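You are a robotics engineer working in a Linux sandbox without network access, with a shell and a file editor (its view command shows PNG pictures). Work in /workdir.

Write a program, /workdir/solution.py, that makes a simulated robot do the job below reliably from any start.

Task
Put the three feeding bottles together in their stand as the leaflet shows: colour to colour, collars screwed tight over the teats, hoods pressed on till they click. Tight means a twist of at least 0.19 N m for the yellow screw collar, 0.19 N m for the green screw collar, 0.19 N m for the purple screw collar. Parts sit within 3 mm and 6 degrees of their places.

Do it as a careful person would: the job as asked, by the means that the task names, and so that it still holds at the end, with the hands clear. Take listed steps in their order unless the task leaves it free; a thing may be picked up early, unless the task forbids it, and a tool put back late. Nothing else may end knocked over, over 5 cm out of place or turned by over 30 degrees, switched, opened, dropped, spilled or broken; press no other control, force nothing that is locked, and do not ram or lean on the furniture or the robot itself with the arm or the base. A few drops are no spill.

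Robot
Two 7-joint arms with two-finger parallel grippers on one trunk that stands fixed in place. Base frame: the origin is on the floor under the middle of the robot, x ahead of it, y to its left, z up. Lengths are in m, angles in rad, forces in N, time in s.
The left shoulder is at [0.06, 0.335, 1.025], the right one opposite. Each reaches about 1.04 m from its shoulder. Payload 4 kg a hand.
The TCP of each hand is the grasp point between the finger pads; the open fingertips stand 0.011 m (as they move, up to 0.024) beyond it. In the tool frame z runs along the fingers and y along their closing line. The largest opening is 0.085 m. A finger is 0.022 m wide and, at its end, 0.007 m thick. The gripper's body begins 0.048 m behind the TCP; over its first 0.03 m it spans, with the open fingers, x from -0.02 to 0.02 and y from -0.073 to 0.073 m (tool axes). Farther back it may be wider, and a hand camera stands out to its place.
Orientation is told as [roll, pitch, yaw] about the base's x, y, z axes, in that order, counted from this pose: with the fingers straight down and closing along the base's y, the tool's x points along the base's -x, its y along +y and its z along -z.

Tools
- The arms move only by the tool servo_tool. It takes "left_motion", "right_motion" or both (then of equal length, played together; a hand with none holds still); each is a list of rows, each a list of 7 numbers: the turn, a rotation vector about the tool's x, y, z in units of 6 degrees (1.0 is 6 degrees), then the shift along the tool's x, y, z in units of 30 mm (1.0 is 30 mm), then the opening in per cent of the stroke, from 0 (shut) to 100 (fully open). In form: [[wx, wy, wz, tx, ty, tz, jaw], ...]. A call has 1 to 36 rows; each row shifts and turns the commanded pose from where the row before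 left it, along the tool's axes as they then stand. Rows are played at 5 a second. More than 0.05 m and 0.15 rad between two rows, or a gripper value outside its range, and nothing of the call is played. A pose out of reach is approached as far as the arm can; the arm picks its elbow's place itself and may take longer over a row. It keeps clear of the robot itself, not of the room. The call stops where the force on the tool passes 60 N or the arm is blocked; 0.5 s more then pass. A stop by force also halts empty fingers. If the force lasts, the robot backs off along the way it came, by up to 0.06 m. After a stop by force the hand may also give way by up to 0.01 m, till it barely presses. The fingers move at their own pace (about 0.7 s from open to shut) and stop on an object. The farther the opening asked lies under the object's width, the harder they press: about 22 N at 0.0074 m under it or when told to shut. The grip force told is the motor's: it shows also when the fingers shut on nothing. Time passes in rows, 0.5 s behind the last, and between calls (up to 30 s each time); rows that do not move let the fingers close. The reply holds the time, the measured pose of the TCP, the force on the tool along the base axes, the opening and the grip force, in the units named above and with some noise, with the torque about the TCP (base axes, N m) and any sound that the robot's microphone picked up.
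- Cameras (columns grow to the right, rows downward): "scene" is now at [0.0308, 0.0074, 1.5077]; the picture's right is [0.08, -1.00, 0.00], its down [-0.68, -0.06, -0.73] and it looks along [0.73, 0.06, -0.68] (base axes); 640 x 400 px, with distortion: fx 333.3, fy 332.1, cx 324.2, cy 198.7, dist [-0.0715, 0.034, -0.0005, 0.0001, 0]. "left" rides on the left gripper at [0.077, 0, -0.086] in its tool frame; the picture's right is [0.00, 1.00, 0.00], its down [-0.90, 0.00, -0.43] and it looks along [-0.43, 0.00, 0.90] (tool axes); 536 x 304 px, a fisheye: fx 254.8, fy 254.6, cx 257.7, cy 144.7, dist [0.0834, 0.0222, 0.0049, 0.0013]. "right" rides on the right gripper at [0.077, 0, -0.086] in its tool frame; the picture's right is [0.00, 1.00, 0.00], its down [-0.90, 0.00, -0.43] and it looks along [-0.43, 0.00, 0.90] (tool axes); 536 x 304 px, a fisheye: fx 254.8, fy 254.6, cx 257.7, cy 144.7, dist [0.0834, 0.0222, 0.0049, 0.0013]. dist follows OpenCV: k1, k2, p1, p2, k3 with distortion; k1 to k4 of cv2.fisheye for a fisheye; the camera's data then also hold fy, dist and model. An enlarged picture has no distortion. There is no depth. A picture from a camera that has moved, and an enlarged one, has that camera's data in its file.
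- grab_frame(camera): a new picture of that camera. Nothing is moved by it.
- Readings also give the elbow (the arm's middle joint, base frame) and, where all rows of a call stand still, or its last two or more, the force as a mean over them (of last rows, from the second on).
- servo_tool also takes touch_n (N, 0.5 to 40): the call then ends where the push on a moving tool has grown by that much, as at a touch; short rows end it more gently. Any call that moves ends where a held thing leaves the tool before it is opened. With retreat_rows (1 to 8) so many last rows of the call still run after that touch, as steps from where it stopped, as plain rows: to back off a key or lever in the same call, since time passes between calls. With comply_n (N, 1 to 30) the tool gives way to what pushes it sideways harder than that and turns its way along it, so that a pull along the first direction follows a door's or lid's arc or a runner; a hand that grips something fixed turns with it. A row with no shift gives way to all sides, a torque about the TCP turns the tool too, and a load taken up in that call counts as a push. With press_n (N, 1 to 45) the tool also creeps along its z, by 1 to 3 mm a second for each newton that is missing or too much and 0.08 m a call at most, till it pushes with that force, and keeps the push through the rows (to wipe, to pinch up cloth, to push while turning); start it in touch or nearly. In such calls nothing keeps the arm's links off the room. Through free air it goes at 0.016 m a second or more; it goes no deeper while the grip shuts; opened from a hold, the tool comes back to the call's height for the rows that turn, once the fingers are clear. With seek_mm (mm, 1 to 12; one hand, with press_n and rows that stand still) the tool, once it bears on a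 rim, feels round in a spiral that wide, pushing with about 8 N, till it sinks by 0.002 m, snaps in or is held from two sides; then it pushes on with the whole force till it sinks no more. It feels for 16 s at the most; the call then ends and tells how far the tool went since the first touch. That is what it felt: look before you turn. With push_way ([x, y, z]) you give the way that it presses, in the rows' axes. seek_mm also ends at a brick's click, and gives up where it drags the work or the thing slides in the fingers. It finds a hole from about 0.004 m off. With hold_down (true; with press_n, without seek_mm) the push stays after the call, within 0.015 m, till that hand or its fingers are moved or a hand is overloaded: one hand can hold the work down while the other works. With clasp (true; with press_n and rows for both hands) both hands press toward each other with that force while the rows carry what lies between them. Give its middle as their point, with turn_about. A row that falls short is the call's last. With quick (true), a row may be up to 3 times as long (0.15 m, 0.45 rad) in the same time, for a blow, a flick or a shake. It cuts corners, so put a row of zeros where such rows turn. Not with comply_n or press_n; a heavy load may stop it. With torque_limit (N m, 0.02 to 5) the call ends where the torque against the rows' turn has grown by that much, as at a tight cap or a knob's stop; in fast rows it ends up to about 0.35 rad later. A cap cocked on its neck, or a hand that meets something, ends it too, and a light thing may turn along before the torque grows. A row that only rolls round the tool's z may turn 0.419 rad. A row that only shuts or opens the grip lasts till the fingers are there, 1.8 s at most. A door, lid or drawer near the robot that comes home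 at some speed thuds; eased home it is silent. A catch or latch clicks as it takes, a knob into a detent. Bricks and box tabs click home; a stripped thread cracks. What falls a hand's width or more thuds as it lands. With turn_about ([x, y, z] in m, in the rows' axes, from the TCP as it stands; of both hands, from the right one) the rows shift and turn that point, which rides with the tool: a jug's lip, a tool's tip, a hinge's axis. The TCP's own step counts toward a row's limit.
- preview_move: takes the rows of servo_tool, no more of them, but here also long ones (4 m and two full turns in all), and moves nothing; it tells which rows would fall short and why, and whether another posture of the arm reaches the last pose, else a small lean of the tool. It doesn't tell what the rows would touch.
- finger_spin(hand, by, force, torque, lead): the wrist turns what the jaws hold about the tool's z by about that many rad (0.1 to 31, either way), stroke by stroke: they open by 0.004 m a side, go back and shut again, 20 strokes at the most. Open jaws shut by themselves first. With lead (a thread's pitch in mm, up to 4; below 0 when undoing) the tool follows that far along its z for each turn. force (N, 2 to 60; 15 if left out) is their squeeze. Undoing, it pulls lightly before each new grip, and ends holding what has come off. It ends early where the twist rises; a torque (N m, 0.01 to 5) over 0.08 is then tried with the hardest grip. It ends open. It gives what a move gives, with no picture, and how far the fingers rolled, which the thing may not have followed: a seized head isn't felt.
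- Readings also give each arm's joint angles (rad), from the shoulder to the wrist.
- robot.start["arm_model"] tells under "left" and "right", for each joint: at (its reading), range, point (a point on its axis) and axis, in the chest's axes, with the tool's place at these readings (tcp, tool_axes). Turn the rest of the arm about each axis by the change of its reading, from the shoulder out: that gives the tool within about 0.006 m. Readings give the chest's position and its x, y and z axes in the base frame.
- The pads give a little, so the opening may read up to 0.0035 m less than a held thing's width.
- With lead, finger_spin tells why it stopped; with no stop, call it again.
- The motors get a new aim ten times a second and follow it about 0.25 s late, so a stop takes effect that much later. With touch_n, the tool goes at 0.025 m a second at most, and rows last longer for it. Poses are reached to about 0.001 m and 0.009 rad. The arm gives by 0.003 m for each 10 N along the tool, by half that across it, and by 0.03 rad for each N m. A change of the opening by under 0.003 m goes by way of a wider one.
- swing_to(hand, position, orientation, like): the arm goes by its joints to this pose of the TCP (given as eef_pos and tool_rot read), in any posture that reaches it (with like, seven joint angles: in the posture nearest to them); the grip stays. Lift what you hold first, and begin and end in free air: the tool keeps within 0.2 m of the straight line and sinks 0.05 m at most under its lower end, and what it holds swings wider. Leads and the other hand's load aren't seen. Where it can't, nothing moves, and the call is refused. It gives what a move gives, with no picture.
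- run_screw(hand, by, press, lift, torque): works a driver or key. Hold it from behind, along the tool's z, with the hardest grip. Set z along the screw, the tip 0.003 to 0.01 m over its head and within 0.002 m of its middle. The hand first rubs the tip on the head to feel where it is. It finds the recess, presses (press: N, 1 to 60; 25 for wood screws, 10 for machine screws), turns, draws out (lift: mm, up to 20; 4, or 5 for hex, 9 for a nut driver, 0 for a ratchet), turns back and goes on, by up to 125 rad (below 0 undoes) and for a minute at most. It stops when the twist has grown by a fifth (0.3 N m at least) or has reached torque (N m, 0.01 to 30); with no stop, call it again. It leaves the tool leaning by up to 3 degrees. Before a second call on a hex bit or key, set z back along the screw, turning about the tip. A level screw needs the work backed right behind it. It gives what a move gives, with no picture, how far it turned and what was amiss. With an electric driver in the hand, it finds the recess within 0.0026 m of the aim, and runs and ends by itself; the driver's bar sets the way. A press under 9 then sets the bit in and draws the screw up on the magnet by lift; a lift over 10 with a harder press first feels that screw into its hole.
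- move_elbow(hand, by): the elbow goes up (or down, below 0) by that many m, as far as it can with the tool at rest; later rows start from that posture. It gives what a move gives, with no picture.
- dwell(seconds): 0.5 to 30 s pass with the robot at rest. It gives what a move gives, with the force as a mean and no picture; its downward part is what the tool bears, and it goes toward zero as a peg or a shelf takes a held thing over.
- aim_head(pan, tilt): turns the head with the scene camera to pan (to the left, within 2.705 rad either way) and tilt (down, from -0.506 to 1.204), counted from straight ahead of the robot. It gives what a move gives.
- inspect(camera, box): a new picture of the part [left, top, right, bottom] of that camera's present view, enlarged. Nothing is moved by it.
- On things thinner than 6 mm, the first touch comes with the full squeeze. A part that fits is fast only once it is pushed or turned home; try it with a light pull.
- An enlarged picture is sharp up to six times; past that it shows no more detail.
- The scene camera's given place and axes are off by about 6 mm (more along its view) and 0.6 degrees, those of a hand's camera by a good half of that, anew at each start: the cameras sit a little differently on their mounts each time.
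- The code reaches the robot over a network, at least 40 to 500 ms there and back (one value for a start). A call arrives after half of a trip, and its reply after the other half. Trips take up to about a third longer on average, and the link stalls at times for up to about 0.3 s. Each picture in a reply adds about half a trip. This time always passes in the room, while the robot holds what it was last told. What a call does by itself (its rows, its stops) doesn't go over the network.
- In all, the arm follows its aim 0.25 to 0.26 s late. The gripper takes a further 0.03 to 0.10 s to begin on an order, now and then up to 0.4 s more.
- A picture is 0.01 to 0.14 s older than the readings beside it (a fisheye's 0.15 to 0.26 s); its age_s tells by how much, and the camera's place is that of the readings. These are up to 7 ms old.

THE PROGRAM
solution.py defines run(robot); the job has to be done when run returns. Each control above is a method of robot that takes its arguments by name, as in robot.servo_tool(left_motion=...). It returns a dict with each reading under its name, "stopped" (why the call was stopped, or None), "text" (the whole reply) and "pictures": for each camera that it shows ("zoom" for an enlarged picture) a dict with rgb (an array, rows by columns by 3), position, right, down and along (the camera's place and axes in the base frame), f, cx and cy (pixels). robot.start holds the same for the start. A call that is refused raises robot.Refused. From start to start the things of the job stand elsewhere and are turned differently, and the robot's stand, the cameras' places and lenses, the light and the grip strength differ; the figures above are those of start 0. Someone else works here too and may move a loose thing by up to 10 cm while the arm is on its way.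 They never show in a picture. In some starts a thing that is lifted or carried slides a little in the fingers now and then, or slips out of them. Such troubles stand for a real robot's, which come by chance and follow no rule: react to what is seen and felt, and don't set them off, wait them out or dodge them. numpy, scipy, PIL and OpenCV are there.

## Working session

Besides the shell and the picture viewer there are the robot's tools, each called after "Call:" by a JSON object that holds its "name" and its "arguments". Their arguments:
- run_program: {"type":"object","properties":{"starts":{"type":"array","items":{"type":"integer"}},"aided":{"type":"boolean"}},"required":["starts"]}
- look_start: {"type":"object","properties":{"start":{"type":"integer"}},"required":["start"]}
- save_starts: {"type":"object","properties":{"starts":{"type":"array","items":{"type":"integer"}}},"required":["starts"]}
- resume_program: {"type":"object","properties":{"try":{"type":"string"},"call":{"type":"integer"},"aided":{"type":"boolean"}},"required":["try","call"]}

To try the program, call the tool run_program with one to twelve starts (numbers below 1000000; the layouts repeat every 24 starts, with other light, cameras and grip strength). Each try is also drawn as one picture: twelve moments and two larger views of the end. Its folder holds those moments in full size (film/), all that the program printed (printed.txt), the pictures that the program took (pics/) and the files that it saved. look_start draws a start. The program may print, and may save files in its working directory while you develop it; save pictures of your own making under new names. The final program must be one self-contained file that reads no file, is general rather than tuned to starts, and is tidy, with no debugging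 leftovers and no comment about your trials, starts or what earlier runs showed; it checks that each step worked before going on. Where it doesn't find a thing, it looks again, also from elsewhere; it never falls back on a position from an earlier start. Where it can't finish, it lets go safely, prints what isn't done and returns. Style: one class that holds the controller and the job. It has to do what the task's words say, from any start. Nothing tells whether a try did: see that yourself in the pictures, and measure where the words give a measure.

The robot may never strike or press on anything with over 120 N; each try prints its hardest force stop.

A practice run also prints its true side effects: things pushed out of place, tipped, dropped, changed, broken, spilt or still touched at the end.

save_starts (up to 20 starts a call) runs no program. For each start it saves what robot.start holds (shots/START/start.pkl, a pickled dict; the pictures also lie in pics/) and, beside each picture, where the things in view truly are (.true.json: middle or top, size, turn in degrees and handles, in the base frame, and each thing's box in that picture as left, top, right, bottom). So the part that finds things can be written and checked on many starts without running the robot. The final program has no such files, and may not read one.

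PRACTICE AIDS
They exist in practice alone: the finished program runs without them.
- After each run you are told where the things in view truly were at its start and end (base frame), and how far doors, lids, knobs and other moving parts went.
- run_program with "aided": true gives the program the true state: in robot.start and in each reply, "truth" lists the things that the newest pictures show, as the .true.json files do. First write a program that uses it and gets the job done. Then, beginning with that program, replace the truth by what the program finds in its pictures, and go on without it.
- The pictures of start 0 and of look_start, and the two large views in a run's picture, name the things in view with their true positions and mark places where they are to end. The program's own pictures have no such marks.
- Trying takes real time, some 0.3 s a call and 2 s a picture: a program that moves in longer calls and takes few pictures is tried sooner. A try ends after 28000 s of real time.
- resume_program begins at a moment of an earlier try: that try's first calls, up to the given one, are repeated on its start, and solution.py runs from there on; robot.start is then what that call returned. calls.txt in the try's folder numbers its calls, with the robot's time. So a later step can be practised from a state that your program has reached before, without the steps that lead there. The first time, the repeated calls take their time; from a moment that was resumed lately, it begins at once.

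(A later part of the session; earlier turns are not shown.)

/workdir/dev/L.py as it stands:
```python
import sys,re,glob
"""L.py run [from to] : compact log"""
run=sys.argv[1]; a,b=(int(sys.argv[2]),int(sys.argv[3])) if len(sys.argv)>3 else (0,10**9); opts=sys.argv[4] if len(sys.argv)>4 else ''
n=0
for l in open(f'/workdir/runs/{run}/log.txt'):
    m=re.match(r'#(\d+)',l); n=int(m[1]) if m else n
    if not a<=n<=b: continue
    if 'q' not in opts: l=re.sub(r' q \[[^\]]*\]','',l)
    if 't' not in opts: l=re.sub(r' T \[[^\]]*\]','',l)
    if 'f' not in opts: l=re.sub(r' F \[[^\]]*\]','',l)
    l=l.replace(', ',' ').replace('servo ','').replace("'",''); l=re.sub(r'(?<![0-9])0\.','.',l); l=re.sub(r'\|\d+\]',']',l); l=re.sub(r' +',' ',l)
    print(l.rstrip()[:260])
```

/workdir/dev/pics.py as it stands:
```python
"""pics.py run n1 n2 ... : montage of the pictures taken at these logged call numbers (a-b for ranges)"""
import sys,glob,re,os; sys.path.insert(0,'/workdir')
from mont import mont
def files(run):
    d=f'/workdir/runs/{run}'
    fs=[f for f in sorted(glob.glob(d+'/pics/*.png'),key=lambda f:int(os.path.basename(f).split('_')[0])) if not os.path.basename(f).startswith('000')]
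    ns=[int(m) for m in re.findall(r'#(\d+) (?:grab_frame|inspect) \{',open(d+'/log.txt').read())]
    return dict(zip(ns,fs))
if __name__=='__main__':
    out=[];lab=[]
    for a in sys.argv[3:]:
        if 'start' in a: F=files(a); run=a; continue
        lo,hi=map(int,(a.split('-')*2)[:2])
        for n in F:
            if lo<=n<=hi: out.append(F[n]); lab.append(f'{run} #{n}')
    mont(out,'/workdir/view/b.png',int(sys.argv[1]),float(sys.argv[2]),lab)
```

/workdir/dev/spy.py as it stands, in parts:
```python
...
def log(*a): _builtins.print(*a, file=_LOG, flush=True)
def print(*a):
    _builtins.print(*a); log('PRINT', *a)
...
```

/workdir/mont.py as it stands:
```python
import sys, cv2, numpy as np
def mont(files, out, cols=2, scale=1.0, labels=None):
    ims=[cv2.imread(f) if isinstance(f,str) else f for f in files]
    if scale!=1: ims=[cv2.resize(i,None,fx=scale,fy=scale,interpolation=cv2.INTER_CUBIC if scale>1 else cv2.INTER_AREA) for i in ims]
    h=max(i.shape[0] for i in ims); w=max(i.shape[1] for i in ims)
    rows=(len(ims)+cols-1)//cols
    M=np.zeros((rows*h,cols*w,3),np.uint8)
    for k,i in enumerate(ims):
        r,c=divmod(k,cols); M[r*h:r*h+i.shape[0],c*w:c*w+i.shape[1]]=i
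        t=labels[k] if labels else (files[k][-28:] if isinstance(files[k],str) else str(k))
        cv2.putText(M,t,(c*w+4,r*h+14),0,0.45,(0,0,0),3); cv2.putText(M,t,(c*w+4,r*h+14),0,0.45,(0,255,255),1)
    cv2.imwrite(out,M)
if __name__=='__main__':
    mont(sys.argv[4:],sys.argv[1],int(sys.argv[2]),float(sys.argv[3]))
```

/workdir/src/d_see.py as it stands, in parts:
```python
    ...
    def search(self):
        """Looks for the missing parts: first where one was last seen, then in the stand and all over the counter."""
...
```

```bash
cd /workdir; python3 dev/L.py 030_start2 325 362 ft | cut -c1-230; python3 dev/pics.py 4 0.5 030_start2 325-350 030_start42 330-346
```

```text
#325 inspect {camera: left box: [219 28 297 106]}
NOTE settle z .0048 scores .60 .26 .56
NOTE LOCATE green collar moved [-.1 .7 .5] tilt .0 level True score .56 | ERR [ .2 1. -.2] tilt 0
NOTE PICK green collar left cost .1 pick [ .4831 -.1098 .9273 -.8104 .1047] put [ .5592 .0896 1.0308 -.6319 .1047]
#326 [653.5] l n=2 [.4816 -.1081 1.1205] h-46.3 l8.9 r.3 F [-.7 .0 .2] T [.01 .0 -.02] o .0688 g .0
#327 [660.9] l n=12 [.4854 -.1098 .9597] h-46.8 l6.4 r-.5 F [-.1 -.7 .3] T [-.01 -.03 .0] o .0688 g .0 {touch_n: 4}
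#328 inspect {camera: left box: [184 97 337 250]}
NOTE LOCATE green collar moved [-.4 -.4 1.2] tilt .0 level True score .52 | ERR [-.2 .6 1. ] tilt 0
#329 [663.1] l n=4 [.4822 -.1091 .9386] h-46.8 l6.4 r-.5 F [-1.3 .6 -.2] T [.0 .0 -.01] o .0688 g .1 {touch_n: 4}
#330 [664.3] l n=3 [.4823 -.11 .9279] h-46.8 l6.4 r-.6 F [-.3 -1.2 1.5] T [.0 -.04 -.04] o .0688 g .2 {touch_n: 4}
#331 [666.0] l n=1 [.4822 -.1093 .9272] h-46.8 l6.2 r-.2 F [.3 .7 .6] T [.04 -.05 -.03] o .0562 g 37.1
#332 inspect {camera: left box: [173 113 342 282]}
NOTE GRIP collar FIRST still [-1.4 -.6 -.1] .23 slid [-.4 -.2 -1.4] turned [-.0 -.0 -.0] .54 | ERR [-.2 .5 1.2] tilt 0
#333 [668.8] l n=3 [.4798 -.1097 .9479] h-46.8 l6.1 r-.2 F [-.7 -.3 -.5] T [.05 .08 .02] o .0562 g 36.3
#334 [672.9] l n=17 [.4792 -.1116 1.1183] h-46.7 l9.3 r-.1 F [.3 -.2 -2.0] T [.15 .15 -.02] o .0562 g 37.0
#335 [677.7] l n=21 [.5593 .0934 1.1217] h-36.3 l6.0 r.1 F [-.5 .1 -1.2] T [.12 .2 -.01] o .0562 g 36.6
#336 inspect {camera: left box: [171 115 342 286]}
NOTE GRIP collar SLID still [.0 .6 .5 ] .17 slid [-1.7 -.1 -.3] turned [ -.7 -20.6 .0] .60 | ERR [.8 .5 1.1] tilt 22
#337 [680.8] l n=6 [.5551 .0913 1.1188] h-36.3 l27.3 r-.3 F [.3 -.6 -2.1] T [.16 .25 -.02] o .0562 g 36.9
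#338 [683.3] l n=7 [.5529 .0924 1.0829] h-36.2 l27.2 r.3 F [-.5 .1 -.7] T [.15 .2 .02] o .0562 g 37.2 {touch_n: 4} stopped in row 4 (left hand): the force on the tool changed by as much as was asked; the c
PRINT Trouble: the green collar does not go onto its place.
#339 [684.7] l n=4 [.5543 .0913 1.1119] h-36.3 l27.3 r.3 F [-.3 .4 -2.4] T [.11 .24 -.04] o .0562 g 35.9
#340 [685.5] l n=1 [.5549 .0923 1.1206] h-36.3 l27.3 r.3 F [.5 -.7 -2.1] T [.14 .26 .03] o .0562 g 36.2
#341 inspect {camera: left box: [170 111 342 282]}
NOTE GRIP collar SLID still [1.3 .1 .2] .31 slid [-.6 .3 -.4] turned [-.9 -8.2 -.3] .62 | ERR [.1 .5 .2] tilt 9
#342 [694.4] l n=19 [.4749 -.1113 1.1204] h-6.2 l36.4 r-1.0 F [2.3 2.1 1.2] T [.42 -.06 .01] o .0562 g 36.5
#343 [695.2] l n=1 [.4738 -.1109 1.1211] h-6.8 l35.8 r-.1 F [1.7 1.3 2.1] T [.54 -.15 .03] o .0562 g 36.6
#344 [700.7] l n=18 [.4702 -.1138 1.0077] h-6.3 l35.6 r.4 F [-.6 -.8 .7] T [.19 -.04 .08] o .0562 g 36.2 {touch_n: 4} stopped in row 12 (left hand): the force on the tool changed by as much as was asked; the [heard: thud]
#345 [701.6] l n=1 [.4706 -.1134 1.0075] h-6.3 l34.7 r.8 F [-.2 -.3 .5] T [.03 -.02 .03] o .0681 g .0
#346 [703.0] l n=4 [.472 -.1128 1.0378] h-6.2 l34.7 r.9 F [1.0 -.5 .9] T [-.01 .02 .02] o .0681 g .2
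#347 [704.7] l n=5 [.4715 -.1131 1.1209] h-6.3 l34.9 r.1 F [-.8 .3 .2] T [.0 .01 -.01] o .0681 g .0
NOTE FIT green collar left cost .2 pick [ .4777 -.1125 1.013 -.8198 .2094] put [ .5577 .0907 1.0316 -.6319 .2094]
#348 [708.9] l n=9 [.5057 .1262 1.1212] h-36.1 l9.7 r.1 F [.2 -.5 .0] T [.0 .0 .01] o .0681 g .1
#349 inspect {camera: left box: [174 0 334 160]}
NOTE LOCATE teat moved [-.0 -.2 -.0] tilt .0 level True score .61 | ERR [.5 .4 .4] tilt 0
#350 [711.6] l n=8 [.4331 -.0607 1.122] h-46.7 l10.0 r.0 F [-.6 -.8 -.3] T [.01 -.02 .0] o .0681 g .0
#351 inspect {camera: left box: [208 9 314 115]}
NOTE settle z .0913 scores .04 .03 .03
NOTE LOCATE green collar moved [ -7.7 -14.2 2.4] tilt .0 level False score .04 | ERR [-2.8 79.7 85.1] tilt 10
PRINT Trouble: the green collar is no longer where it was.
#352 [717.3] l n=18 [.3415 .629 1.2166] h29.8 l.3 r.4 F [-.5 .4 -1.0] T [.02 .0 .04] o .085 g .0
#353 [722.0] r n=17 [.5456 -.0811 1.1813] h27.5 l9.9 r.0 F [-.8 -.2 .9] T [-.03 .01 -.02] o .0854 g .1
#354 grab_frame {camera: right}
#355 inspect {camera: right box: [341 140 403 203]}
NOTE recognise collar green [ .555 -.282 .9213] -> hood [ .5579 -.2702 .9459] tilt 164 score .60
NOTE colour hood green strength .35 off -.24
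#356 inspect {camera: right box: [274 162 340 228]}
NOTE recognise collar green [ .474 -.207 .9213] -> collar [ .4757 -.2081 .905 ] tilt 10 score .50
NOTE colour collar green strength .42 off -.11
#357 [748.3] r n=8 [.6213 -.2579 1.1783] h8.0 l9.9 r.0 F [.3 .4 .0] T [-.01 .03 .03] o .0854 g .0
#358 inspect {camera: right box: [211 119 303 211]}
NOTE recognise hood green [ .552 -.2676 .9228] -> hood [ .5572 -.2697 .9429] tilt 164 score .78
NOTE colour hood green strength .57 off -.17
NOTE FOUND green hood score .78 | ERR [-.5 .9 -.4] tilt 164
#359 [761.5] r n=8 [.5428 -.2393 1.1813] h-23.2 l10.0 r-.3 F [-.1 .1 -.7] T [-.03 .06 -.02] o .0854 g .0
#360 inspect {camera: right box: [223 131 294 202]}
NOTE recognise collar green [ .4759 -.2114 .9239] -> hood [ .4628 -.203 .8788] tilt 164 score .61
NOTE colour hood green strength .02 off -1.24
#361 [776.5] r n=18 [.4778 -.1895 1.1801] h87.6 l19.8 r.2 F [-.1 .3 .2] T [.04 .0 .01] o .0854 g .0
#362 grab_frame {camera: right}
```

View /workdir/view/b.png

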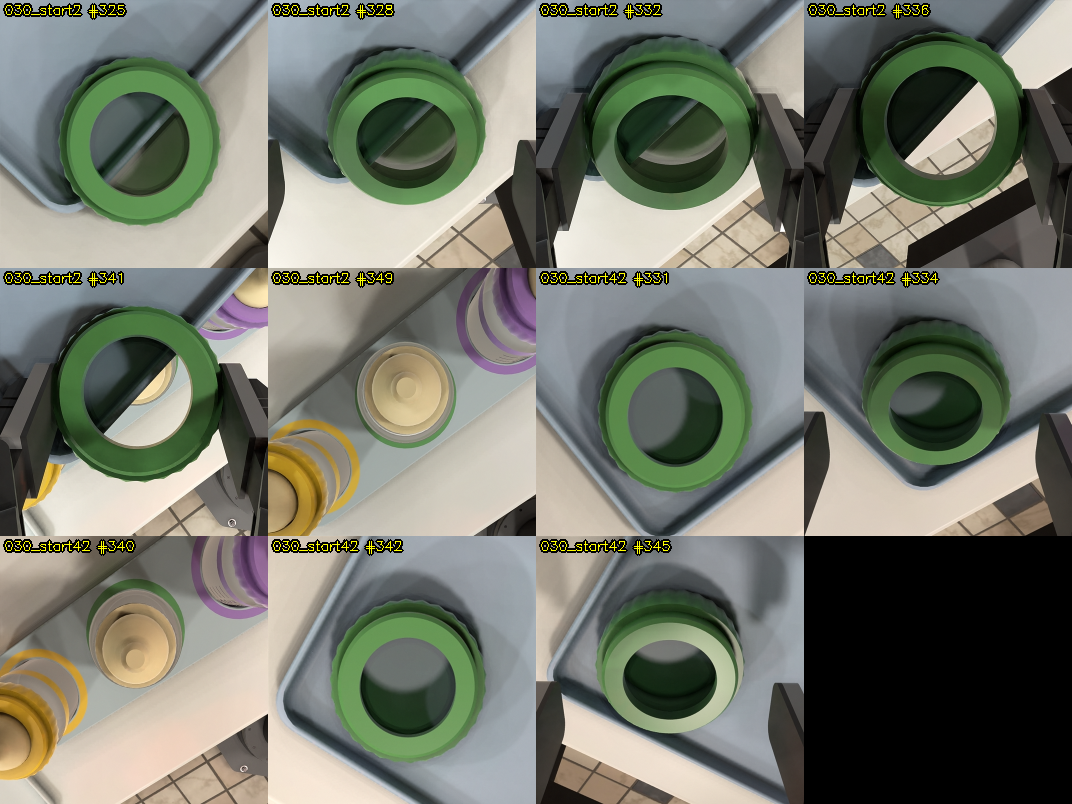

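```bash
cd /workdir; grep -n "PRINT\|NOTE PICK green hood\|RIGHTING\|FOUND green hood" runs/030_start46/log.txt | cut -c1-190 | head -44; echo; grep -B6 "did not get where" runs/030_start46/log.txt | cut -c1-330; echo; grep -A12 "NOTE INSERT hood" runs/030_start31/log.txt | cut -c1-200 | grep -v inspect | sed 's/ q \[[^]]*\]//' | head -50
```

```text
65:NOTE FOUND green hood score 0.53 | ERR [ 0.  -1.2 -0.2] tilt 0
286:PRINT Trouble: the teat slipped out of the fingers.
718:PRINT Trouble: the left hand did not get where it was sent.
775:NOTE PICK green hood right cost 1.6 pick [ 0.6602 -0.1426  0.9318 -0.743   0.4189] put [0.6075 0.1358 1.0448 0.8858 0.4189]
787:PRINT Trouble: the green hood slipped out of the fingers.
804:NOTE FOUND green hood score 0.43 | ERR [ 1.4  1.  -0.3] tilt 101
848:NOTE PICK green hood right cost 12.3 pick [ 0.8303 -0.0009  0.9312  1.0663  1.117 ] put [ 0.5764 -0.1737  0.9426  0.9973 -0.2793]
853:PRINT Trouble: a finger came down on something beside the green hood.
863:NOTE PICK green hood right cost 12.4 pick [ 0.8307 -0.0007  0.9322  1.0685  1.117 ] put [ 0.5775 -0.1774  0.9426 -0.3989 -0.2793]
869:PRINT Trouble: a finger came down on something beside the green hood.
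879:NOTE PICK green hood right cost 12.4 pick [ 0.8308 -0.0008  0.9322  1.0655  1.117 ] put [ 0.5764 -0.1737  0.9426  0.9973 -0.2793]
885:PRINT Trouble: a finger came down on something beside the green hood.
895:NOTE PICK green hood right cost 13.3 pick [0.8246 0.0025 0.9322 1.1129 1.117 ] put [ 0.5775 -0.1774  0.9426 -0.3989 -0.2793]
901:PRINT Trouble: a finger came down on something beside the green hood.
911:NOTE PICK green hood right cost 13.3 pick [0.8245 0.0023 0.9322 1.114  1.117 ] put [ 0.5764 -0.1737  0.9426  0.9973 -0.2793]
917:PRINT Trouble: a finger came down on something beside the green hood.
927:NOTE PICK green hood right cost 13.3 pick [0.8245 0.0022 0.9322 1.1132 1.117 ] put [ 0.5764 -0.1737  0.9426  0.9973 -0.2793]
933:PRINT Trouble: a finger came down on something beside the green hood.
943:NOTE PICK green hood right cost 13.3 pick [0.8247 0.0025 0.9322 1.1132 1.117 ] put [ 0.5764 -0.1737  0.9426  0.9973 -0.2793]
948:PRINT Trouble: a finger came down on something beside the green hood.
952:PRINT Not done: green hood.
953:PRINT clock 1495.9 troubles 17

NOTE stroke 5 twist 0.32
#505 [1125.4|1404] servo l n=1 [0.6108, 0.0509, 1.0236] h29.6 l0.2 r-0.1 F [0.5, -0.2, 0.5] T [-0.01, 0.0, 0.02] o 0.0679 g 0.2 q [0.46, 0.81, -0.02, 0.71, 0.02, 1.62, -0.99]   
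#506 [1127.1|1406] servo l n=5 [0.6108, 0.053, 1.0205] h62.1 l0.1 r-0.1 F [-0.3, 1.3, -0.4] T [-0.01, 0.01, 0.01] o 0.0679 g 0.1 q [0.5, 0.8, 0.09, 0.73, -0.06, 1.62, -1.52]   
#507 [1128.6|1408] servo l n=4 [0.611, 0.053, 1.0509] h62.1 l0.2 r-0.1 F [0.7, 0.3, -0.1] T [-0.03, 0.02, -0.02] o 0.0679 g 0.0 q [0.49, 0.81, 0.09, 0.61, -0.07, 1.72, -1.52]   
#508 [1130.1|1410] servo l n=3 [0.6099, 0.0524, 1.1137] h62.0 l0.2 r0.3 F [-0.2, -0.5, 0.5] T [0.02, 0.0, -0.02] o 0.0679 g 0.1 q [0.48, 0.92, 0.1, 0.18, -0.08, 2.04, -1.54]   ['left hand out of reach, approached as far as the arm can: row 3 (row 3: joint 6 at its end (1 is at the shoulder); short by 0.007 m and 0.0 rad)']
#509 [1131.0|1411] servo l n=18 [0.6091, 0.0535, 1.1155] h62.0 l0.2 r0.2 F [-0.2, -0.3, -0.3] T [-0.02, -0.02, 0.03] o 0.0679 g 0.1 q [0.48, 0.92, 0.1, 0.17, -0.08, 2.05, -1.54]   ['left hand out of reach, approached as far as the arm can: row 1 (row 1: joint 6 at its end (1 is at the shoulder); short by 0.004 m and 0.0 rad)']
PRINT Trouble: the left hand did not get where it was sent.

NOTE INSERT hood gap [0.5 0.8 3.3] force [-0.1, 0.1, 0.8]
#510 [1117.5|1440] servo r n=2 [0.6075, 0.0369, 1.0474] h34.3 l7.1 r-0.1 F [-0.4, 0.0, 2.9] T [0.04, -0.1, 0.02] o 0.0552 g 43.6   
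#511 [1118.5|1442] servo r n=2 [0.6073, 0.0368, 1.0473] h34.3 l7.2 r-0.1 F [0.3, 0.0, 4.8] T [0.07, -0.08, -0.02] o 0.0552 g 43.5   
#512 [1119.5|1443] servo r n=2 [0.6079, 0.0369, 1.0472] h34.3 l7.4 r-0.1 F [0.1, -0.3, 5.8] T [0.04, -0.12, 0.0] o 0.0552 g 43.5   
#513 [1120.5|1445] servo r n=2 [0.6077, 0.0377, 1.0457] h34.3 l7.5 r0.0 F [-0.2, -0.4, 7.3] T [0.09, -0.18, 0.0] o 0.0558 g 43.0   ['heard: snap']
#514 [1121.9|1446] servo r n=1 [0.6078, 0.0377, 1.0458] h34.3 l7.6 r-0.0 F [0.5, -0.2, 0.0] T [0.0, -0.04, -0.01] o 0.0704 g 0.1   
#515 [1123.3|1447] servo r n=4 [0.6076, 0.0372, 1.0688] h34.3 l6.8 r-0.0 F [-0.3, 0.1, 0.2] T [0.04, 0.03, -0.02] o 0.0704 g 0.0   
#516 [1124.6|1448] servo r n=3 [0.607, 0.0369, 1.1207] h34.3 l15.6 r0.0 F [0.6, 0.3, -0.3] T [0.0, -0.01, -0.03] o 0.0704 g 0.1   
#517 [1126.5|1449] servo r n=5 [0.5415, -0.0092, 1.1218] h34.3 l20.3 r0.0 F [0.4, 1.5, 0.8] T [0.0, 0.0, -0.04] o 0.0704 g 0.0   
NOTE SEATED green hood True off [-0.3  0.1 -0.0] score 0.43; askew [-0.4  0.1  0.1 ] tilt 0.2 score 0.41 | ERR [-0.9 -0.6  0.3] tilt 0
NOTE FIT purple hood right cost 2.0 pick [ 0.6358 -0.2957  0.9337 -0.4593  0.5236] put [ 0.6053 -0.051   1.0451  0.656   0.5236]
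#519 [1130.1|1453] servo r n=6 [0.5398, -0.0984, 1.1222] h37.5 l29.9 r0.0 F [0.9, -0.4, -0.7] T [-0.03, 0.0, 0.02] o 0.0704 g 0.1   
--
NOTE INSERT hood gap [0.6 0.6 2.2] force [0.5, 0.2, 0.3]
#540 [1171.6|1497] servo r n=2 [0.6087, -0.0484, 1.0387] h37.4 l24.1 r0.0 F [1.3, 0.4, 1.8] T [0.02, -0.03, 0.0] o 0.0551 g 42.8   
#541 [1172.6|1498] servo r n=2 [0.6087, -0.0484, 1.0386] h37.4 l24.2 r0.0 F [-0.7, 0.6, 4.4] T [0.0, -0.02, -0.03] o 0.0551 g 43.0   
#542 [1173.6|1499] servo r n=2 [0.609, -0.0482, 1.0383] h37.4 l24.3 r-0.0 F [-0.6, -1.1, 7.2] T [0.01, 0.01, 0.0] o 0.0551 g 43.1   
#543 [1174.6|1501] servo r n=2 [0.6091, -0.0479, 1.0379] h37.3 l24.3 r0.1 F [-0.2, -0.6, 8.4] T [-0.02, -0.01, 0.02] o 0.0551 g 43.4   
#544 [1175.6|1502] servo r n=2 [0.6094, -0.0479, 1.0379] h37.3 l24.4 r0.1 F [-1.5, -0.7, 10.0] T [-0.01, 0.03, 0.01] o 0.0551 g 43.0   
#545 [1176.6|1504] servo r n=2 [0.6093, -0.0481, 1.0376] h37.3 l24.6 r0.1 F [-0.7, -1.3, 11.5] T [0.05, -0.01, 0.0] o 0.0551 g 43.3   ['heard: snap']
#546 [1178.0|1505] servo r n=1 [0.6096, -0.0479, 1.0374] h37.4 l24.7 r0.0 F [-0.5, -0.7, 0.4] T [0.01, 0.06, 0.01] o 0.0707 g 0.1   ['heard: pop']
#547 [1179.4|1506] servo r n=4 [0.6087, -0.0492, 1.057] h37.4 l24.2 r0.0 F [-0.4, -0.3, 0.2] T [-0.03, 0.03, 0.01] o 0.0707 g 0.1   
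#548 [1180.7|1506] servo r n=3 [0.6103, -0.0477, 1.1199] h37.4 l24.2 r0.0 F [-0.6, -0.9, -0.9] T [0.01, -0.01, 0.0] o 0.0707 g 0.0   
#549 [1182.6|1507] servo r n=6 [0.5311, -0.1103, 1.1203] h37.8 l29.6 r0.1 F [0.2, -0.6, 0.2] T [-0.04, 0.04, 0.0] o 0.0707 g 0.2   
NOTE SEATED purple hood True off [0.5 0.8 1.1] score 0.42; askew [0.4 0.7 0.8] tilt 1.2 score 0.44 | ERR [-0.7 -0.  -0.5] tilt 0
--
NOTE INSERT hood gap [0.2 0.3 1.1] force [1.0, -0.8, -0.3]
#573 [1233.9|1555] servo l n=1 [0.6081, 0.1293, 1.0453] h-30.9 l10.5 r-0.1 F [-0.1, -0.9, 0.3] T [-0.04, -0.01, 0.02] o 0.0702 g 0.0   
#574 [1235.3|1556] servo l n=4 [0.6086, 0.1283, 1.076] h-30.9 l10.5 r-0.1 F [0.9, -0.3, -0.1] T [0.03, 0.01, -0.04] o 0.0702 g 0.1   
#575 [1236.3|1556] servo l n=2 [0.6075, 0.1294, 1.1206] h-30.9 l10.4 r0.4 F [-0.3, -0.4, -0.1] T [0.01, 0.0, -0.01] o 0.0702 g 0.1   
#576 [1237.8|1557] servo l n=4 [0.6024, 0.1315, 1.1197] h-30.9 l10.2 r-0.3 F [0.7, 0.2, 0.1] T [0.02, -0.01, 0.02] o 0.0702 g 0.1   
NOTE SEATED yellow hood True off [-0.8   0.8  0.0] score 0.47; askew [-0.8  0.7  0.1] tilt 0.1 score 0.47 | ERR [-0.9 -1.3  0.4] tilt 0
#578 [1242.0|1560] servo l n=14 [0.3374, 0.632, 1.2165] h30.0 l-0.0 r0.1 F [-0.6, 0.5, 0.1] T [-0.02, 0.04, -0.01] o 0.0702 g 0.0   
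PRINT All three bottles are together: collars tight, hoods clicked on.
PRINT clock 1242.0 troubles 1
```

```bash
cd /workdir; grep -oh "heard: [a-z, ]*" runs/*/log.txt | sort | uniq -c; grep -l "pop" runs/*/log.txt; grep -H -B2 -A1 "heard:.*pop" runs/*/log.txt | sed 's/ q \[[^]]*\]//' | cut -c1-220; python3 - <<'E'
import glob,re
rows=[]
for f in sorted(glob.glob('/workdir/runs/0[23]*/log.txt')):
    L=open(f).read().split('\n')
    for i,l in enumerate(L):
        if 'heard: snap' in l:
            m=re.search(r' l(\S+) r\S+ F \[(.*?)\]',l); F=float(m[2].split(',')[2]); 
            n=0
            while 'INSERT' not in L[i-n-1] and n<10: n+=1
            rows.append((F,float(m[1]),n,f.split('/')[-2]))
import numpy as np
F=np.array([r[0] for r in rows]); print(len(F),np.percentile(F,[0,10,25,50,75,90,100])); print(sorted(rows)[-12:])
E
```

```text
      1 heard: pop
    130 heard: snap
     37 heard: thud
      2 heard: thud, thud
      1 heard: thud, thud, thud, thud
runs/030_start31/log.txt
runs/030_start31/log.txt-#544 [1175.6|1502] servo r n=2 [0.6094, -0.0479, 1.0379] h37.3 l24.4 r0.1 F [-1.5, -0.7, 10.0] T [-0.01, 0.03, 0.01] o 0.0551 g 43.0   
runs/030_start31/log.txt-#545 [1176.6|1504] servo r n=2 [0.6093, -0.0481, 1.0376] h37.3 l24.6 r0.1 F [-0.7, -1.3, 11.5] T [0.05, -0.01, 0.0] o 0.0551 g 43.3   ['heard: snap']
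runs/030_start31/log.txt:#546 [1178.0|1505] servo r n=1 [0.6096, -0.0479, 1.0374] h37.4 l24.7 r0.0 F [-0.5, -0.7, 0.4] T [0.01, 0.06, 0.01] o 0.0707 g 0.1   ['heard: pop']
runs/030_start31/log.txt-#547 [1179.4|1506] servo r n=4 [0.6087, -0.0492, 1.057] h37.4 l24.2 r0.0 F [-0.4, -0.3, 0.2] T [-0.03, 0.03, 0.01] o 0.0707 g 0.1   
96 [-2.   -1.2  -0.5  -0.15  0.6   1.5  11.5 ]
[(1.2, 23.9, 10, '028_start11'), (1.3, 23.6, 10, '028_start30'), (1.7, 5.4, 10, '026_start24'), (2.0, 29.3, 10, '026_start25'), (2.7, 20.6, 0, '023_start4'), (3.2, 6.0, 2, '030_start48'), (3.4, 17.4, 3, '030_start36'), (5.8, 18.8, 2, '026_start27'), (6.2, 20.8, 2, '026_start44'), (7.3, 7.5, 3, '030_start31'), (7.7, 23.3, 4, '028_start23'), (11.5, 24.6, 5, '030_start31')]
```

```bash
cd /workdir; python3 dev/L.py 030_start46 545 605 f | grep -v "inspect\|colour " | cut -c1-200 | head -70; python3 dev/pics.py 4 0.6 030_start46 546-600
```

```text
#545 [1217.1] swing r n=0 [.48 -.3306 1.2007] h.3 l5.0 r-.3 F [.1 -.5 .0] o .0704 g .1 {position: [.48 -.33 1.2] orientation: [.0 .087 3.142] like: [.013 .208 -.0 1.132 .001 1.714 -.013]}
#546 [1220.4] r n=13 [.5505 .0605 1.1188] h50.5 l24.6 r.4 F [-.7 .2 -.9] o .0704 g .1
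NOTE LOCATE green collar moved [-.1 .0 -.2] tilt .0 level True score .39 | ERR [ .3 -.8 -.2] tilt 0
#548 [1225.4] r n=16 [.5685 -.0607 1.1184] h-42.6 l24.7 r-.1 F [-.6 .4 -.2] o .0704 g .1
NOTE settle z .0039 scores .53 .29 .53
NOTE LOCATE green hood moved [.4 .6 .3] tilt .0 level True score .53 | ERR [ .5 -.5 .1] tilt 0
NOTE PICK green hood right cost 1.6 pick [ .6602 -.1426 .9318 -.743 .4189] put [.6075 .1358 1.0448 .8858 .4189]
#550 [1228.0] r n=3 [.6607 -.1426 1.1192] h-42.7 l24.1 r-.1 F [.4 .8 -.6] o .0704 g .0
#551 [1234.5] r n=10 [.6582 -.1423 .9866] h-42.6 l24.3 r-.2 F [.1 .0 .0] o .0704 g .1 {touch_n: 4}
NOTE LOCATE green hood moved [-.2 .0 .1] tilt .0 level True score .48 | ERR [ .2 -.5 .2] tilt 0
#553 [1237.7] r n=6 [.6606 -.1421 .9422] h-42.6 l24.3 r-.2 F [.0 .1 .4] o .0704 g .2 {touch_n: 4}
#554 [1239.0] r n=3 [.6612 -.1428 .9318] h-42.6 l24.3 r-.2 F [-.5 -.1 .8] o .0704 g .1 {touch_n: 4}
#555 [1240.6] r n=1 [.6612 -.1427 .932] h-42.6 l24.3 r-.2 F [.3 -.3 -.2] o .0561 g 22.0
NOTE GRIP hood FIRST still [-.3 -.2 -.1] .32 slid [ .2 .1 -.7 ] turned [-.7 .4 -.3] .48 | ERR [-.3 .3 .9] tilt 0
#557 [1242.7] r n=3 [.6611 -.1427 .9525] h-42.6 l24.3 r-.2 F [-.2 .1 .4] o .0561 g 21.9
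#558 [1246.1] r n=16 [.6607 -.1427 1.0791] h-42.6 l24.0 r.0 F [.1 -.1 1.5] o .0004 g 17.6 stopped in row 14 (right hand): the held thing left the tool; the commanded pose is now th
PRINT Trouble: the green hood slipped out of the fingers.
#559 [1247.2] r n=1 [.661 -.1427 1.0784] h-42.5 l24.0 r.1 F [.6 -.2 .3] o .0119 g .0
#560 [1249.4] r n=4 [.6614 -.1435 1.1073] h-42.5 l24.0 r.1 F [.7 -.4 -.3] o .0119 g .1
#561 [1250.3] r n=1 [.6612 -.1418 1.1205] h-42.5 l23.9 r.1 F [.5 .7 .1] o .0119 g .1
#562 [1252.6] r n=8 [.5081 -.1117 1.1807] h-12.7 l35.2 r-.3 F [-.5 -.7 -.1] o .0847 g .0
#563 grab_frame {camera: right}
#564 [1256.8] r n=14 [.6244 -.239 1.1794] h67.9 l24.9 r.2 F [.5 -.3 .2] o .0847 g .0
#565 grab_frame {camera: right}
#566 [1261.6] r n=18 [.5479 -.0393 1.1805] h-42.9 l34.8 r.2 F [-.2 .4 .1] o .0847 g .1
#567 grab_frame {camera: right}
NOTE recognise hood green [.834 . .9261] -> hood [.839 .0146 .9311] tilt 102 score .40
#569 [1274.2] r n=17 [.7051 -.1694 1.1811] h53.4 l50.2 r.2 F [.6 .2 .1] o .0847 g .1
NOTE recognise hood green [ .8277 -.006 .9265] -> hood [.8402 .0167 .9281] tilt 102 score .43
NOTE FOUND green hood score .43 | ERR [ 1.4 1. -.3] tilt 101
NOTE FIT purple hood right cost .8 pick [ .6556 -.2331 .9314 .1695 .3142] put [.6074 .048 1.0445 .6104 .3142]
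#571 [1286.1] r n=9 [.5391 .0016 1.1204] h34.8 l20.0 r.2 F [-.2 -.1 .3] o .0704 g .1
NOTE LOCATE purple collar moved [-.6 .1 -.3] tilt .0 level True score .46 | ERR [-.1 -. -.3] tilt 0
#573 [1289.4] r n=9 [.5561 -.2508 1.118] h10.0 l20.1 r-.2 F [-.3 -.7 -.2] o .0704 g .1
NOTE settle z .0039 scores .52 .26 .52
NOTE LOCATE purple hood moved [.1 .7 .1] tilt .0 level True score .52 | ERR [-.3 -.4 .1] tilt 0
NOTE PICK purple hood right cost .8 pick [ .6558 -.2323 .9315 .1707 .3142] put [.6068 .0481 1.0445 .6111 .3142]
#575 [1292.4] r n=3 [.6575 -.2317 1.1193] h9.9 l17.5 r-.0 F [.6 .1 -.3] o .0704 g .1
#576 [1298.9] r n=10 [.6555 -.234 .9852] h9.6 l18.1 r.1 F [-.3 -.2 .1] o .0704 g .1 {touch_n: 4}
NOTE LOCATE purple hood moved [-.3 .1 .3] tilt .0 level True score .50 | ERR [-.7 -.3 .4] tilt 0
#578 [1302.0] r n=6 [.6544 -.2315 .9426] h9.6 l18.1 r.1 F [.8 -.2 .4] o .0704 g .0 {touch_n: 4}
#579 [1303.4] r n=3 [.6546 -.2312 .9313] h9.6 l18.1 r.1 F [-.2 .8 .1] o .0704 g .1 {touch_n: 4}
#580 [1304.7] r n=1 [.6546 -.2312 .9314] h9.6 l18.1 r.1 F [.8 .7 -.4] o .0548 g 21.7
NOTE GRIP hood FIRST still [-.0 .4 -.0] .32 slid [ .3 .4 -.9] turned [-.5 .2 -.1] .52 | ERR [-.8 -.7 1. ] tilt 0
#582 [1306.8] r n=3 [.6544 -.2313 .9515] h9.6 l18.1 r.1 F [-.6 .0 -.3] o .0548 g 21.8
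#583 [1310.7] r n=16 [.6553 -.2313 1.1197] h9.6 l18.1 r.1 F [-.3 .2 -.1] o .0548 g 22.0
#584 [1316.5] r n=26 [.607 .0476 1.1225] h34.8 l18.1 r.0 F [.0 -.2 -.4] o .0548 g 21.8
NOTE GRIP hood still [-.2 -.0 -.3] .40 slid [-.2 -.0 -.1] turned [-.1 .7 -.0] .42 | ERR [-.2 -.5 .1] tilt 0
#586 [1320.6] r n=8 [.606 .0485 1.0708] h35.3 l18.1 r-.0 F [.7 -.1 .1] o .0548 g 21.9 {touch_n: 4}
NOTE GRIP hood still [-.2 -.1 -.2] .42 slid [-.2 -.1 -.0] turned [.0 .6 .0] .42 | ERR [-.2 -.6 .4] tilt 0
#588 [1322.8] r n=3 [.6053 .048 1.0592] h35.3 l18.2 r.0 F [-.4 .2 -1.2] o .0548 g 22.1 {touch_n: 4}
#589 [1323.9] r n=2 [.6054 .048 1.0534] h35.3 l18.1 r-.0 F [-.4 .1 -.4] o .0548 g 21.5 {touch_n: 4}
#590 [1326.5] r n=11 [.605 .048 1.0447] h35.3 l18.4 r.0 F [.8 .0 -.1] o .0548 g 21.9 {touch_n: 3} stopped in row 10 (right hand): the force on the tool changed by as much as was asked; the [heard: sna
NOTE INSERT hood gap [-.8 -.0 1.3 ] force [.8 .0 -.1]
#591 [1327.6] r n=1 [.605 .0479 1.0448] h35.3 l18.3 r-.0 F [.5 -.2 .5] o .0704 g .0
#592 [1329.1] r n=4 [.605 .0482 1.0754] h35.3 l18.4 r.0 F [.2 1.2 .4] o .0704 g .1
#593 [1330.2] r n=2 [.6052 .0487 1.1191] h35.3 l18.3 r-.0 F [.9 .2 -.1] o .0704 g .1
#594 [1332.0] r n=5 [.5408 .0027 1.1193] h35.2 l19.7 r.1 F [.0 -.5 .2] o .0704 g .1
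NOTE SEATED purple hood True off [ .0 -.1 .4 ] score .40; askew [-.0 -.2 .2] tilt .5 score .41 | ERR [-. -.2 .6] tilt 0
NOTE FIT green hood left cost inf pick [ .8352 .0178 .9591 -.2128 .6283] put [ .6085 .144 1.0447 -1.2146 .6283]
NOTE plan left left -22 pick cost 59 total 60
NOTE plan right left -22 pick cost 10 total 12
#596 [1339.2] r n=8 [.7161 -.1104 1.1198] h43.1 l40.1 r-.2 F [-.5 -.2 .6] o .0704 g .0
NOTE LOCATE green hood moved [-.4 -.4 -3.0] tilt 101.5 level False score .41 | ERR [ .9 .6 -3.2] tilt 101
NOTE plan right left -22 pick cost 10 total 12
NOTE PICK green hood right cost 12.3 pick [ .8303 -.0009 .9312 1.0663 1.117 ] put [ .5764 -.1737 .9426 .9973 -.2793]
#598 [1343.0] r n=5 [.8316 .0004 1.1228] h61.4 l63.8 r.3 F [-.9 .3 .0] o .0704 g .1
#599 [1349.8] r n=11 [.8314 .0007 .9848] h61.1 l64.2 r.1 F [.0 .9 1.8] o .0704 g .2 {touch_n: 4} stopped in row 11 (right hand): the force on the tool changed by as much as was asked; the
NOTE LOCATE green hood moved [-1.0 -.3 .0] tilt 101.1 level False score .52 | ERR [-.1 .2 -2.9] tilt 101
PRINT Trouble: a finger came down on something beside the green hood.
```

View /workdir/view/b.png

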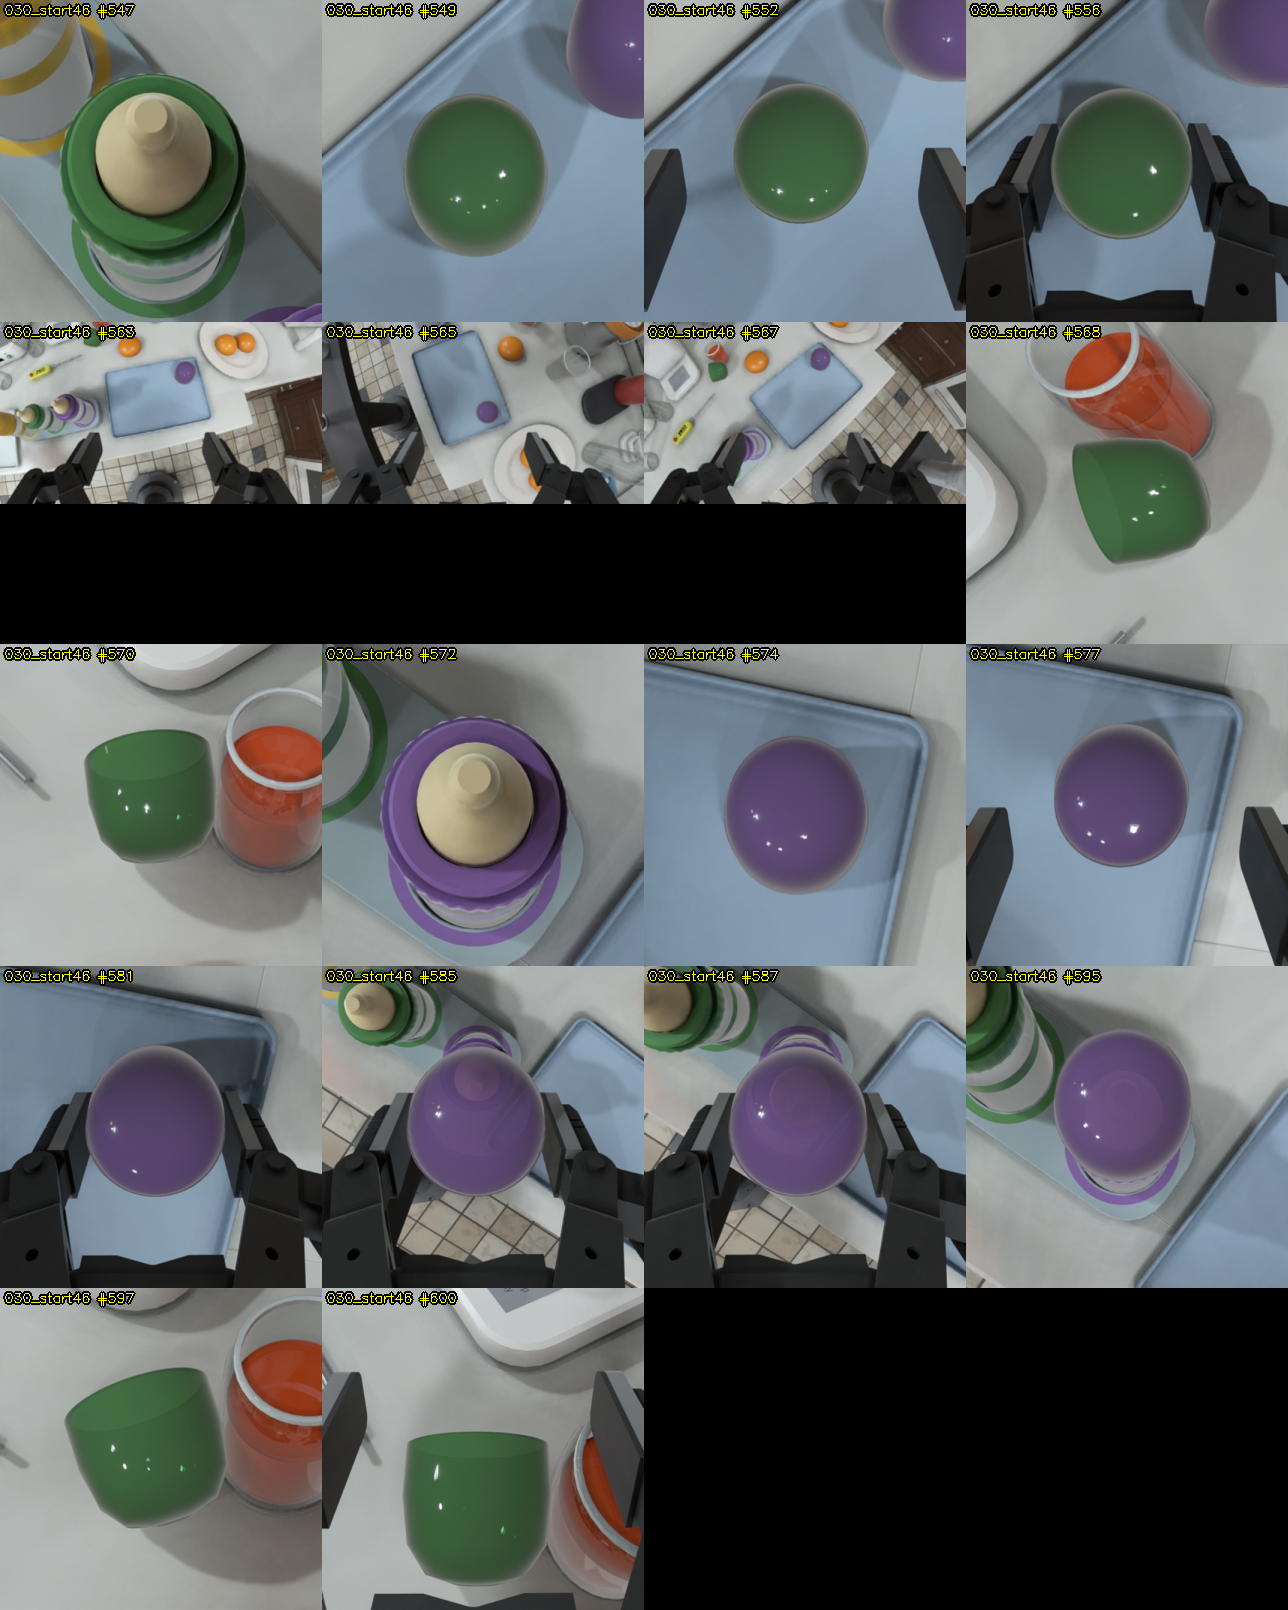

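```bash
cd /workdir; python3 - <<'E'
import glob,re,json,numpy as np
np.set_printoptions(precision=1,suppress=True)
rows=[]
for f in sorted(glob.glob('/workdir/runs/0[23]*/log.txt')):
    if int(f.split('runs/')[1][:3])<24: continue
    L=open(f).read().split('\n'); T=[json.loads(l) for l in open(f.replace('log.txt','truth.jsonl')) if '"truth"' in l]
    for i,l in enumerate(L):
        if 'heard: snap' in l:
            n=int(l[1:].split()[0]); m=re.search(r' h(\S+) l(\S+) r\S+ F \[(.*?)\].* g (\S+)',l); F=float(m[3].split(',')[2])
            col=[x for x in L[:i] if 'NOTE FIT' in x][-1].split()[2]
            def get(t,name): return next((x for x in t['truth'] if x['name']==f'{col} {name}'),None)
            before=[t for t in T if t['n']<n and get(t,'bottle hood')][-1]; after=next((t for t in T if t['n']>n and get(t,'bottle hood') and get(t,'screw collar')),None)
            if not after: continue
            h,c=get(after,'bottle hood'),get(after,'screw collar'); te=min((x for x in after['truth'] if 'teat' in x['name']),key=lambda x:np.linalg.norm(np.array(x['centre'])-c['centre']),default=None)
            rows.append((F,f.split('/')[-2],col,m[2],m[4],'dyaw',round((h['yaw']-c['yaw'])%360,1),'tilt before',get(before,'bottle hood').get('tilt'),'hood-collar',(np.array(h['centre'])-c['centre'])*1e3,'collar z',c['centre'][2],c.get('tilt'),'teat',None if te is None else (np.array(te['centre'])-c['centre'])*1e3))
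rows.sort(key=lambda r:-r[0])
for r in rows[:22]: print(*r)
E
python3 dev/pics.py 4 0.7 030_start31 533-551 030_start31 503-506
```

```text
11.5 030_start31 purple 24.6 43.3 dyaw 342.0 tilt before 1 hood-collar [ 0.  0. 28.] collar z 1.014 0 teat [ 0.  0. 20.]
7.7 028_start23 green 23.3 33.5 dyaw 155.0 tilt before 5 hood-collar [ 0.  0. 26.] collar z 1.014 0 teat [ 1.  1. 20.]
7.3 030_start31 green 7.5 43.0 dyaw 234.0 tilt before 5 hood-collar [ 0.  0. 26.] collar z 1.014 0 teat [ 0. -1. 20.]
6.2 026_start44 green 20.8 28.0 dyaw 147.0 tilt before 4 hood-collar [ 0.  0. 26.] collar z 1.014 0 teat [ 1.  0. 20.]
5.8 026_start27 green 18.8 36.1 dyaw 270.0 tilt before 3 hood-collar [ 0.  0. 26.] collar z 1.014 0 teat [ 1.  0. 20.]
3.4 030_start36 purple 17.4 33.2 dyaw 14.0 tilt before 1 hood-collar [ 0.  0. 26.] collar z 1.014 0 teat [ 0.  0. 20.]
3.2 030_start48 yellow 6.0 33.7 dyaw 239.0 tilt before 1 hood-collar [ 0.  0. 26.] collar z 1.014 0 teat [ 1.  0. 20.]
2.0 026_start25 yellow 29.3 30.5 dyaw 109.0 tilt before 1 hood-collar [ 0.  0. 26.] collar z 1.014 0 teat [ 0.  1. 20.]
1.7 026_start24 yellow 5.4 34.1 dyaw 264.0 tilt before 1 hood-collar [ 0.  0. 26.] collar z 1.014 0 teat [-1.  1. 20.]
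1.3 028_start30 green 23.6 25.2 dyaw 192.0 tilt before 1 hood-collar [ 0.  0. 26.] collar z 1.014 0 teat [ 0. -1. 20.]
1.2 028_start11 yellow 23.9 43.8 dyaw 267.0 tilt before 1 hood-collar [ 0.  0. 26.] collar z 1.014 0 teat [ 1.  0. 20.]
1.0 026_start40 yellow 11.0 26.3 dyaw 220.0 tilt before 1 hood-collar [ 0.  0. 26.] collar z 1.014 0 teat [ 0. -1. 20.]
1.0 028_start23 purple 16.8 34.8 dyaw 149.0 tilt before 1 hood-collar [ 0.  0. 26.] collar z 1.014 0 teat [ 1.  0. 20.]
0.9 026_start27 purple 29.8 36.0 dyaw 251.0 tilt before 1 hood-collar [ 0.  0. 26.] collar z 1.014 0 teat [ 0. -1. 20.]
0.8 026_start29 yellow 11.6 31.1 dyaw 243.0 tilt before 1 hood-collar [ 0.  0. 26.] collar z 1.014 0 teat [ 0.  0. 20.]
0.8 026_start30 yellow -1.5 25.4 dyaw 103.0 tilt before 2 hood-collar [ 0.  0. 26.] collar z 1.014 0 teat [ 0.  0. 20.]
0.8 028_start22 green 24.0 34.1 dyaw 319.0 tilt before 0 hood-collar [ 0.  0. 26.] collar z 1.014 0 teat [ 0.  0. 20.]
0.8 030_start36 green 23.7 33.6 dyaw 231.0 tilt before 0 hood-collar [ 0.  0. 26.] collar z 1.014 0 teat [ 0.  0. 20.]
0.7 028_start13 green 29.5 34.5 dyaw 41.0 tilt before 1 hood-collar [ 0.  0. 26.] collar z 1.014 0 teat [ 0.  0. 20.]
0.7 030_start34 yellow 36.5 35.5 dyaw 272.0 tilt before 0 hood-collar [ 0.  0. 26.] collar z 1.014 0 teat [ 1. -1. 20.]
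0.6 028_start18 yellow 10.9 34.5 dyaw 242.0 tilt before 2 hood-collar [ 0.  0. 26.] collar z 1.014 0 teat [ 0.  0. 20.]
0.6 028_start8 purple 29.6 30.4 dyaw 213.0 tilt before 1 hood-collar [ 0.  0. 26.] collar z 1.014 0 teat [ 1.  0. 20.]
```

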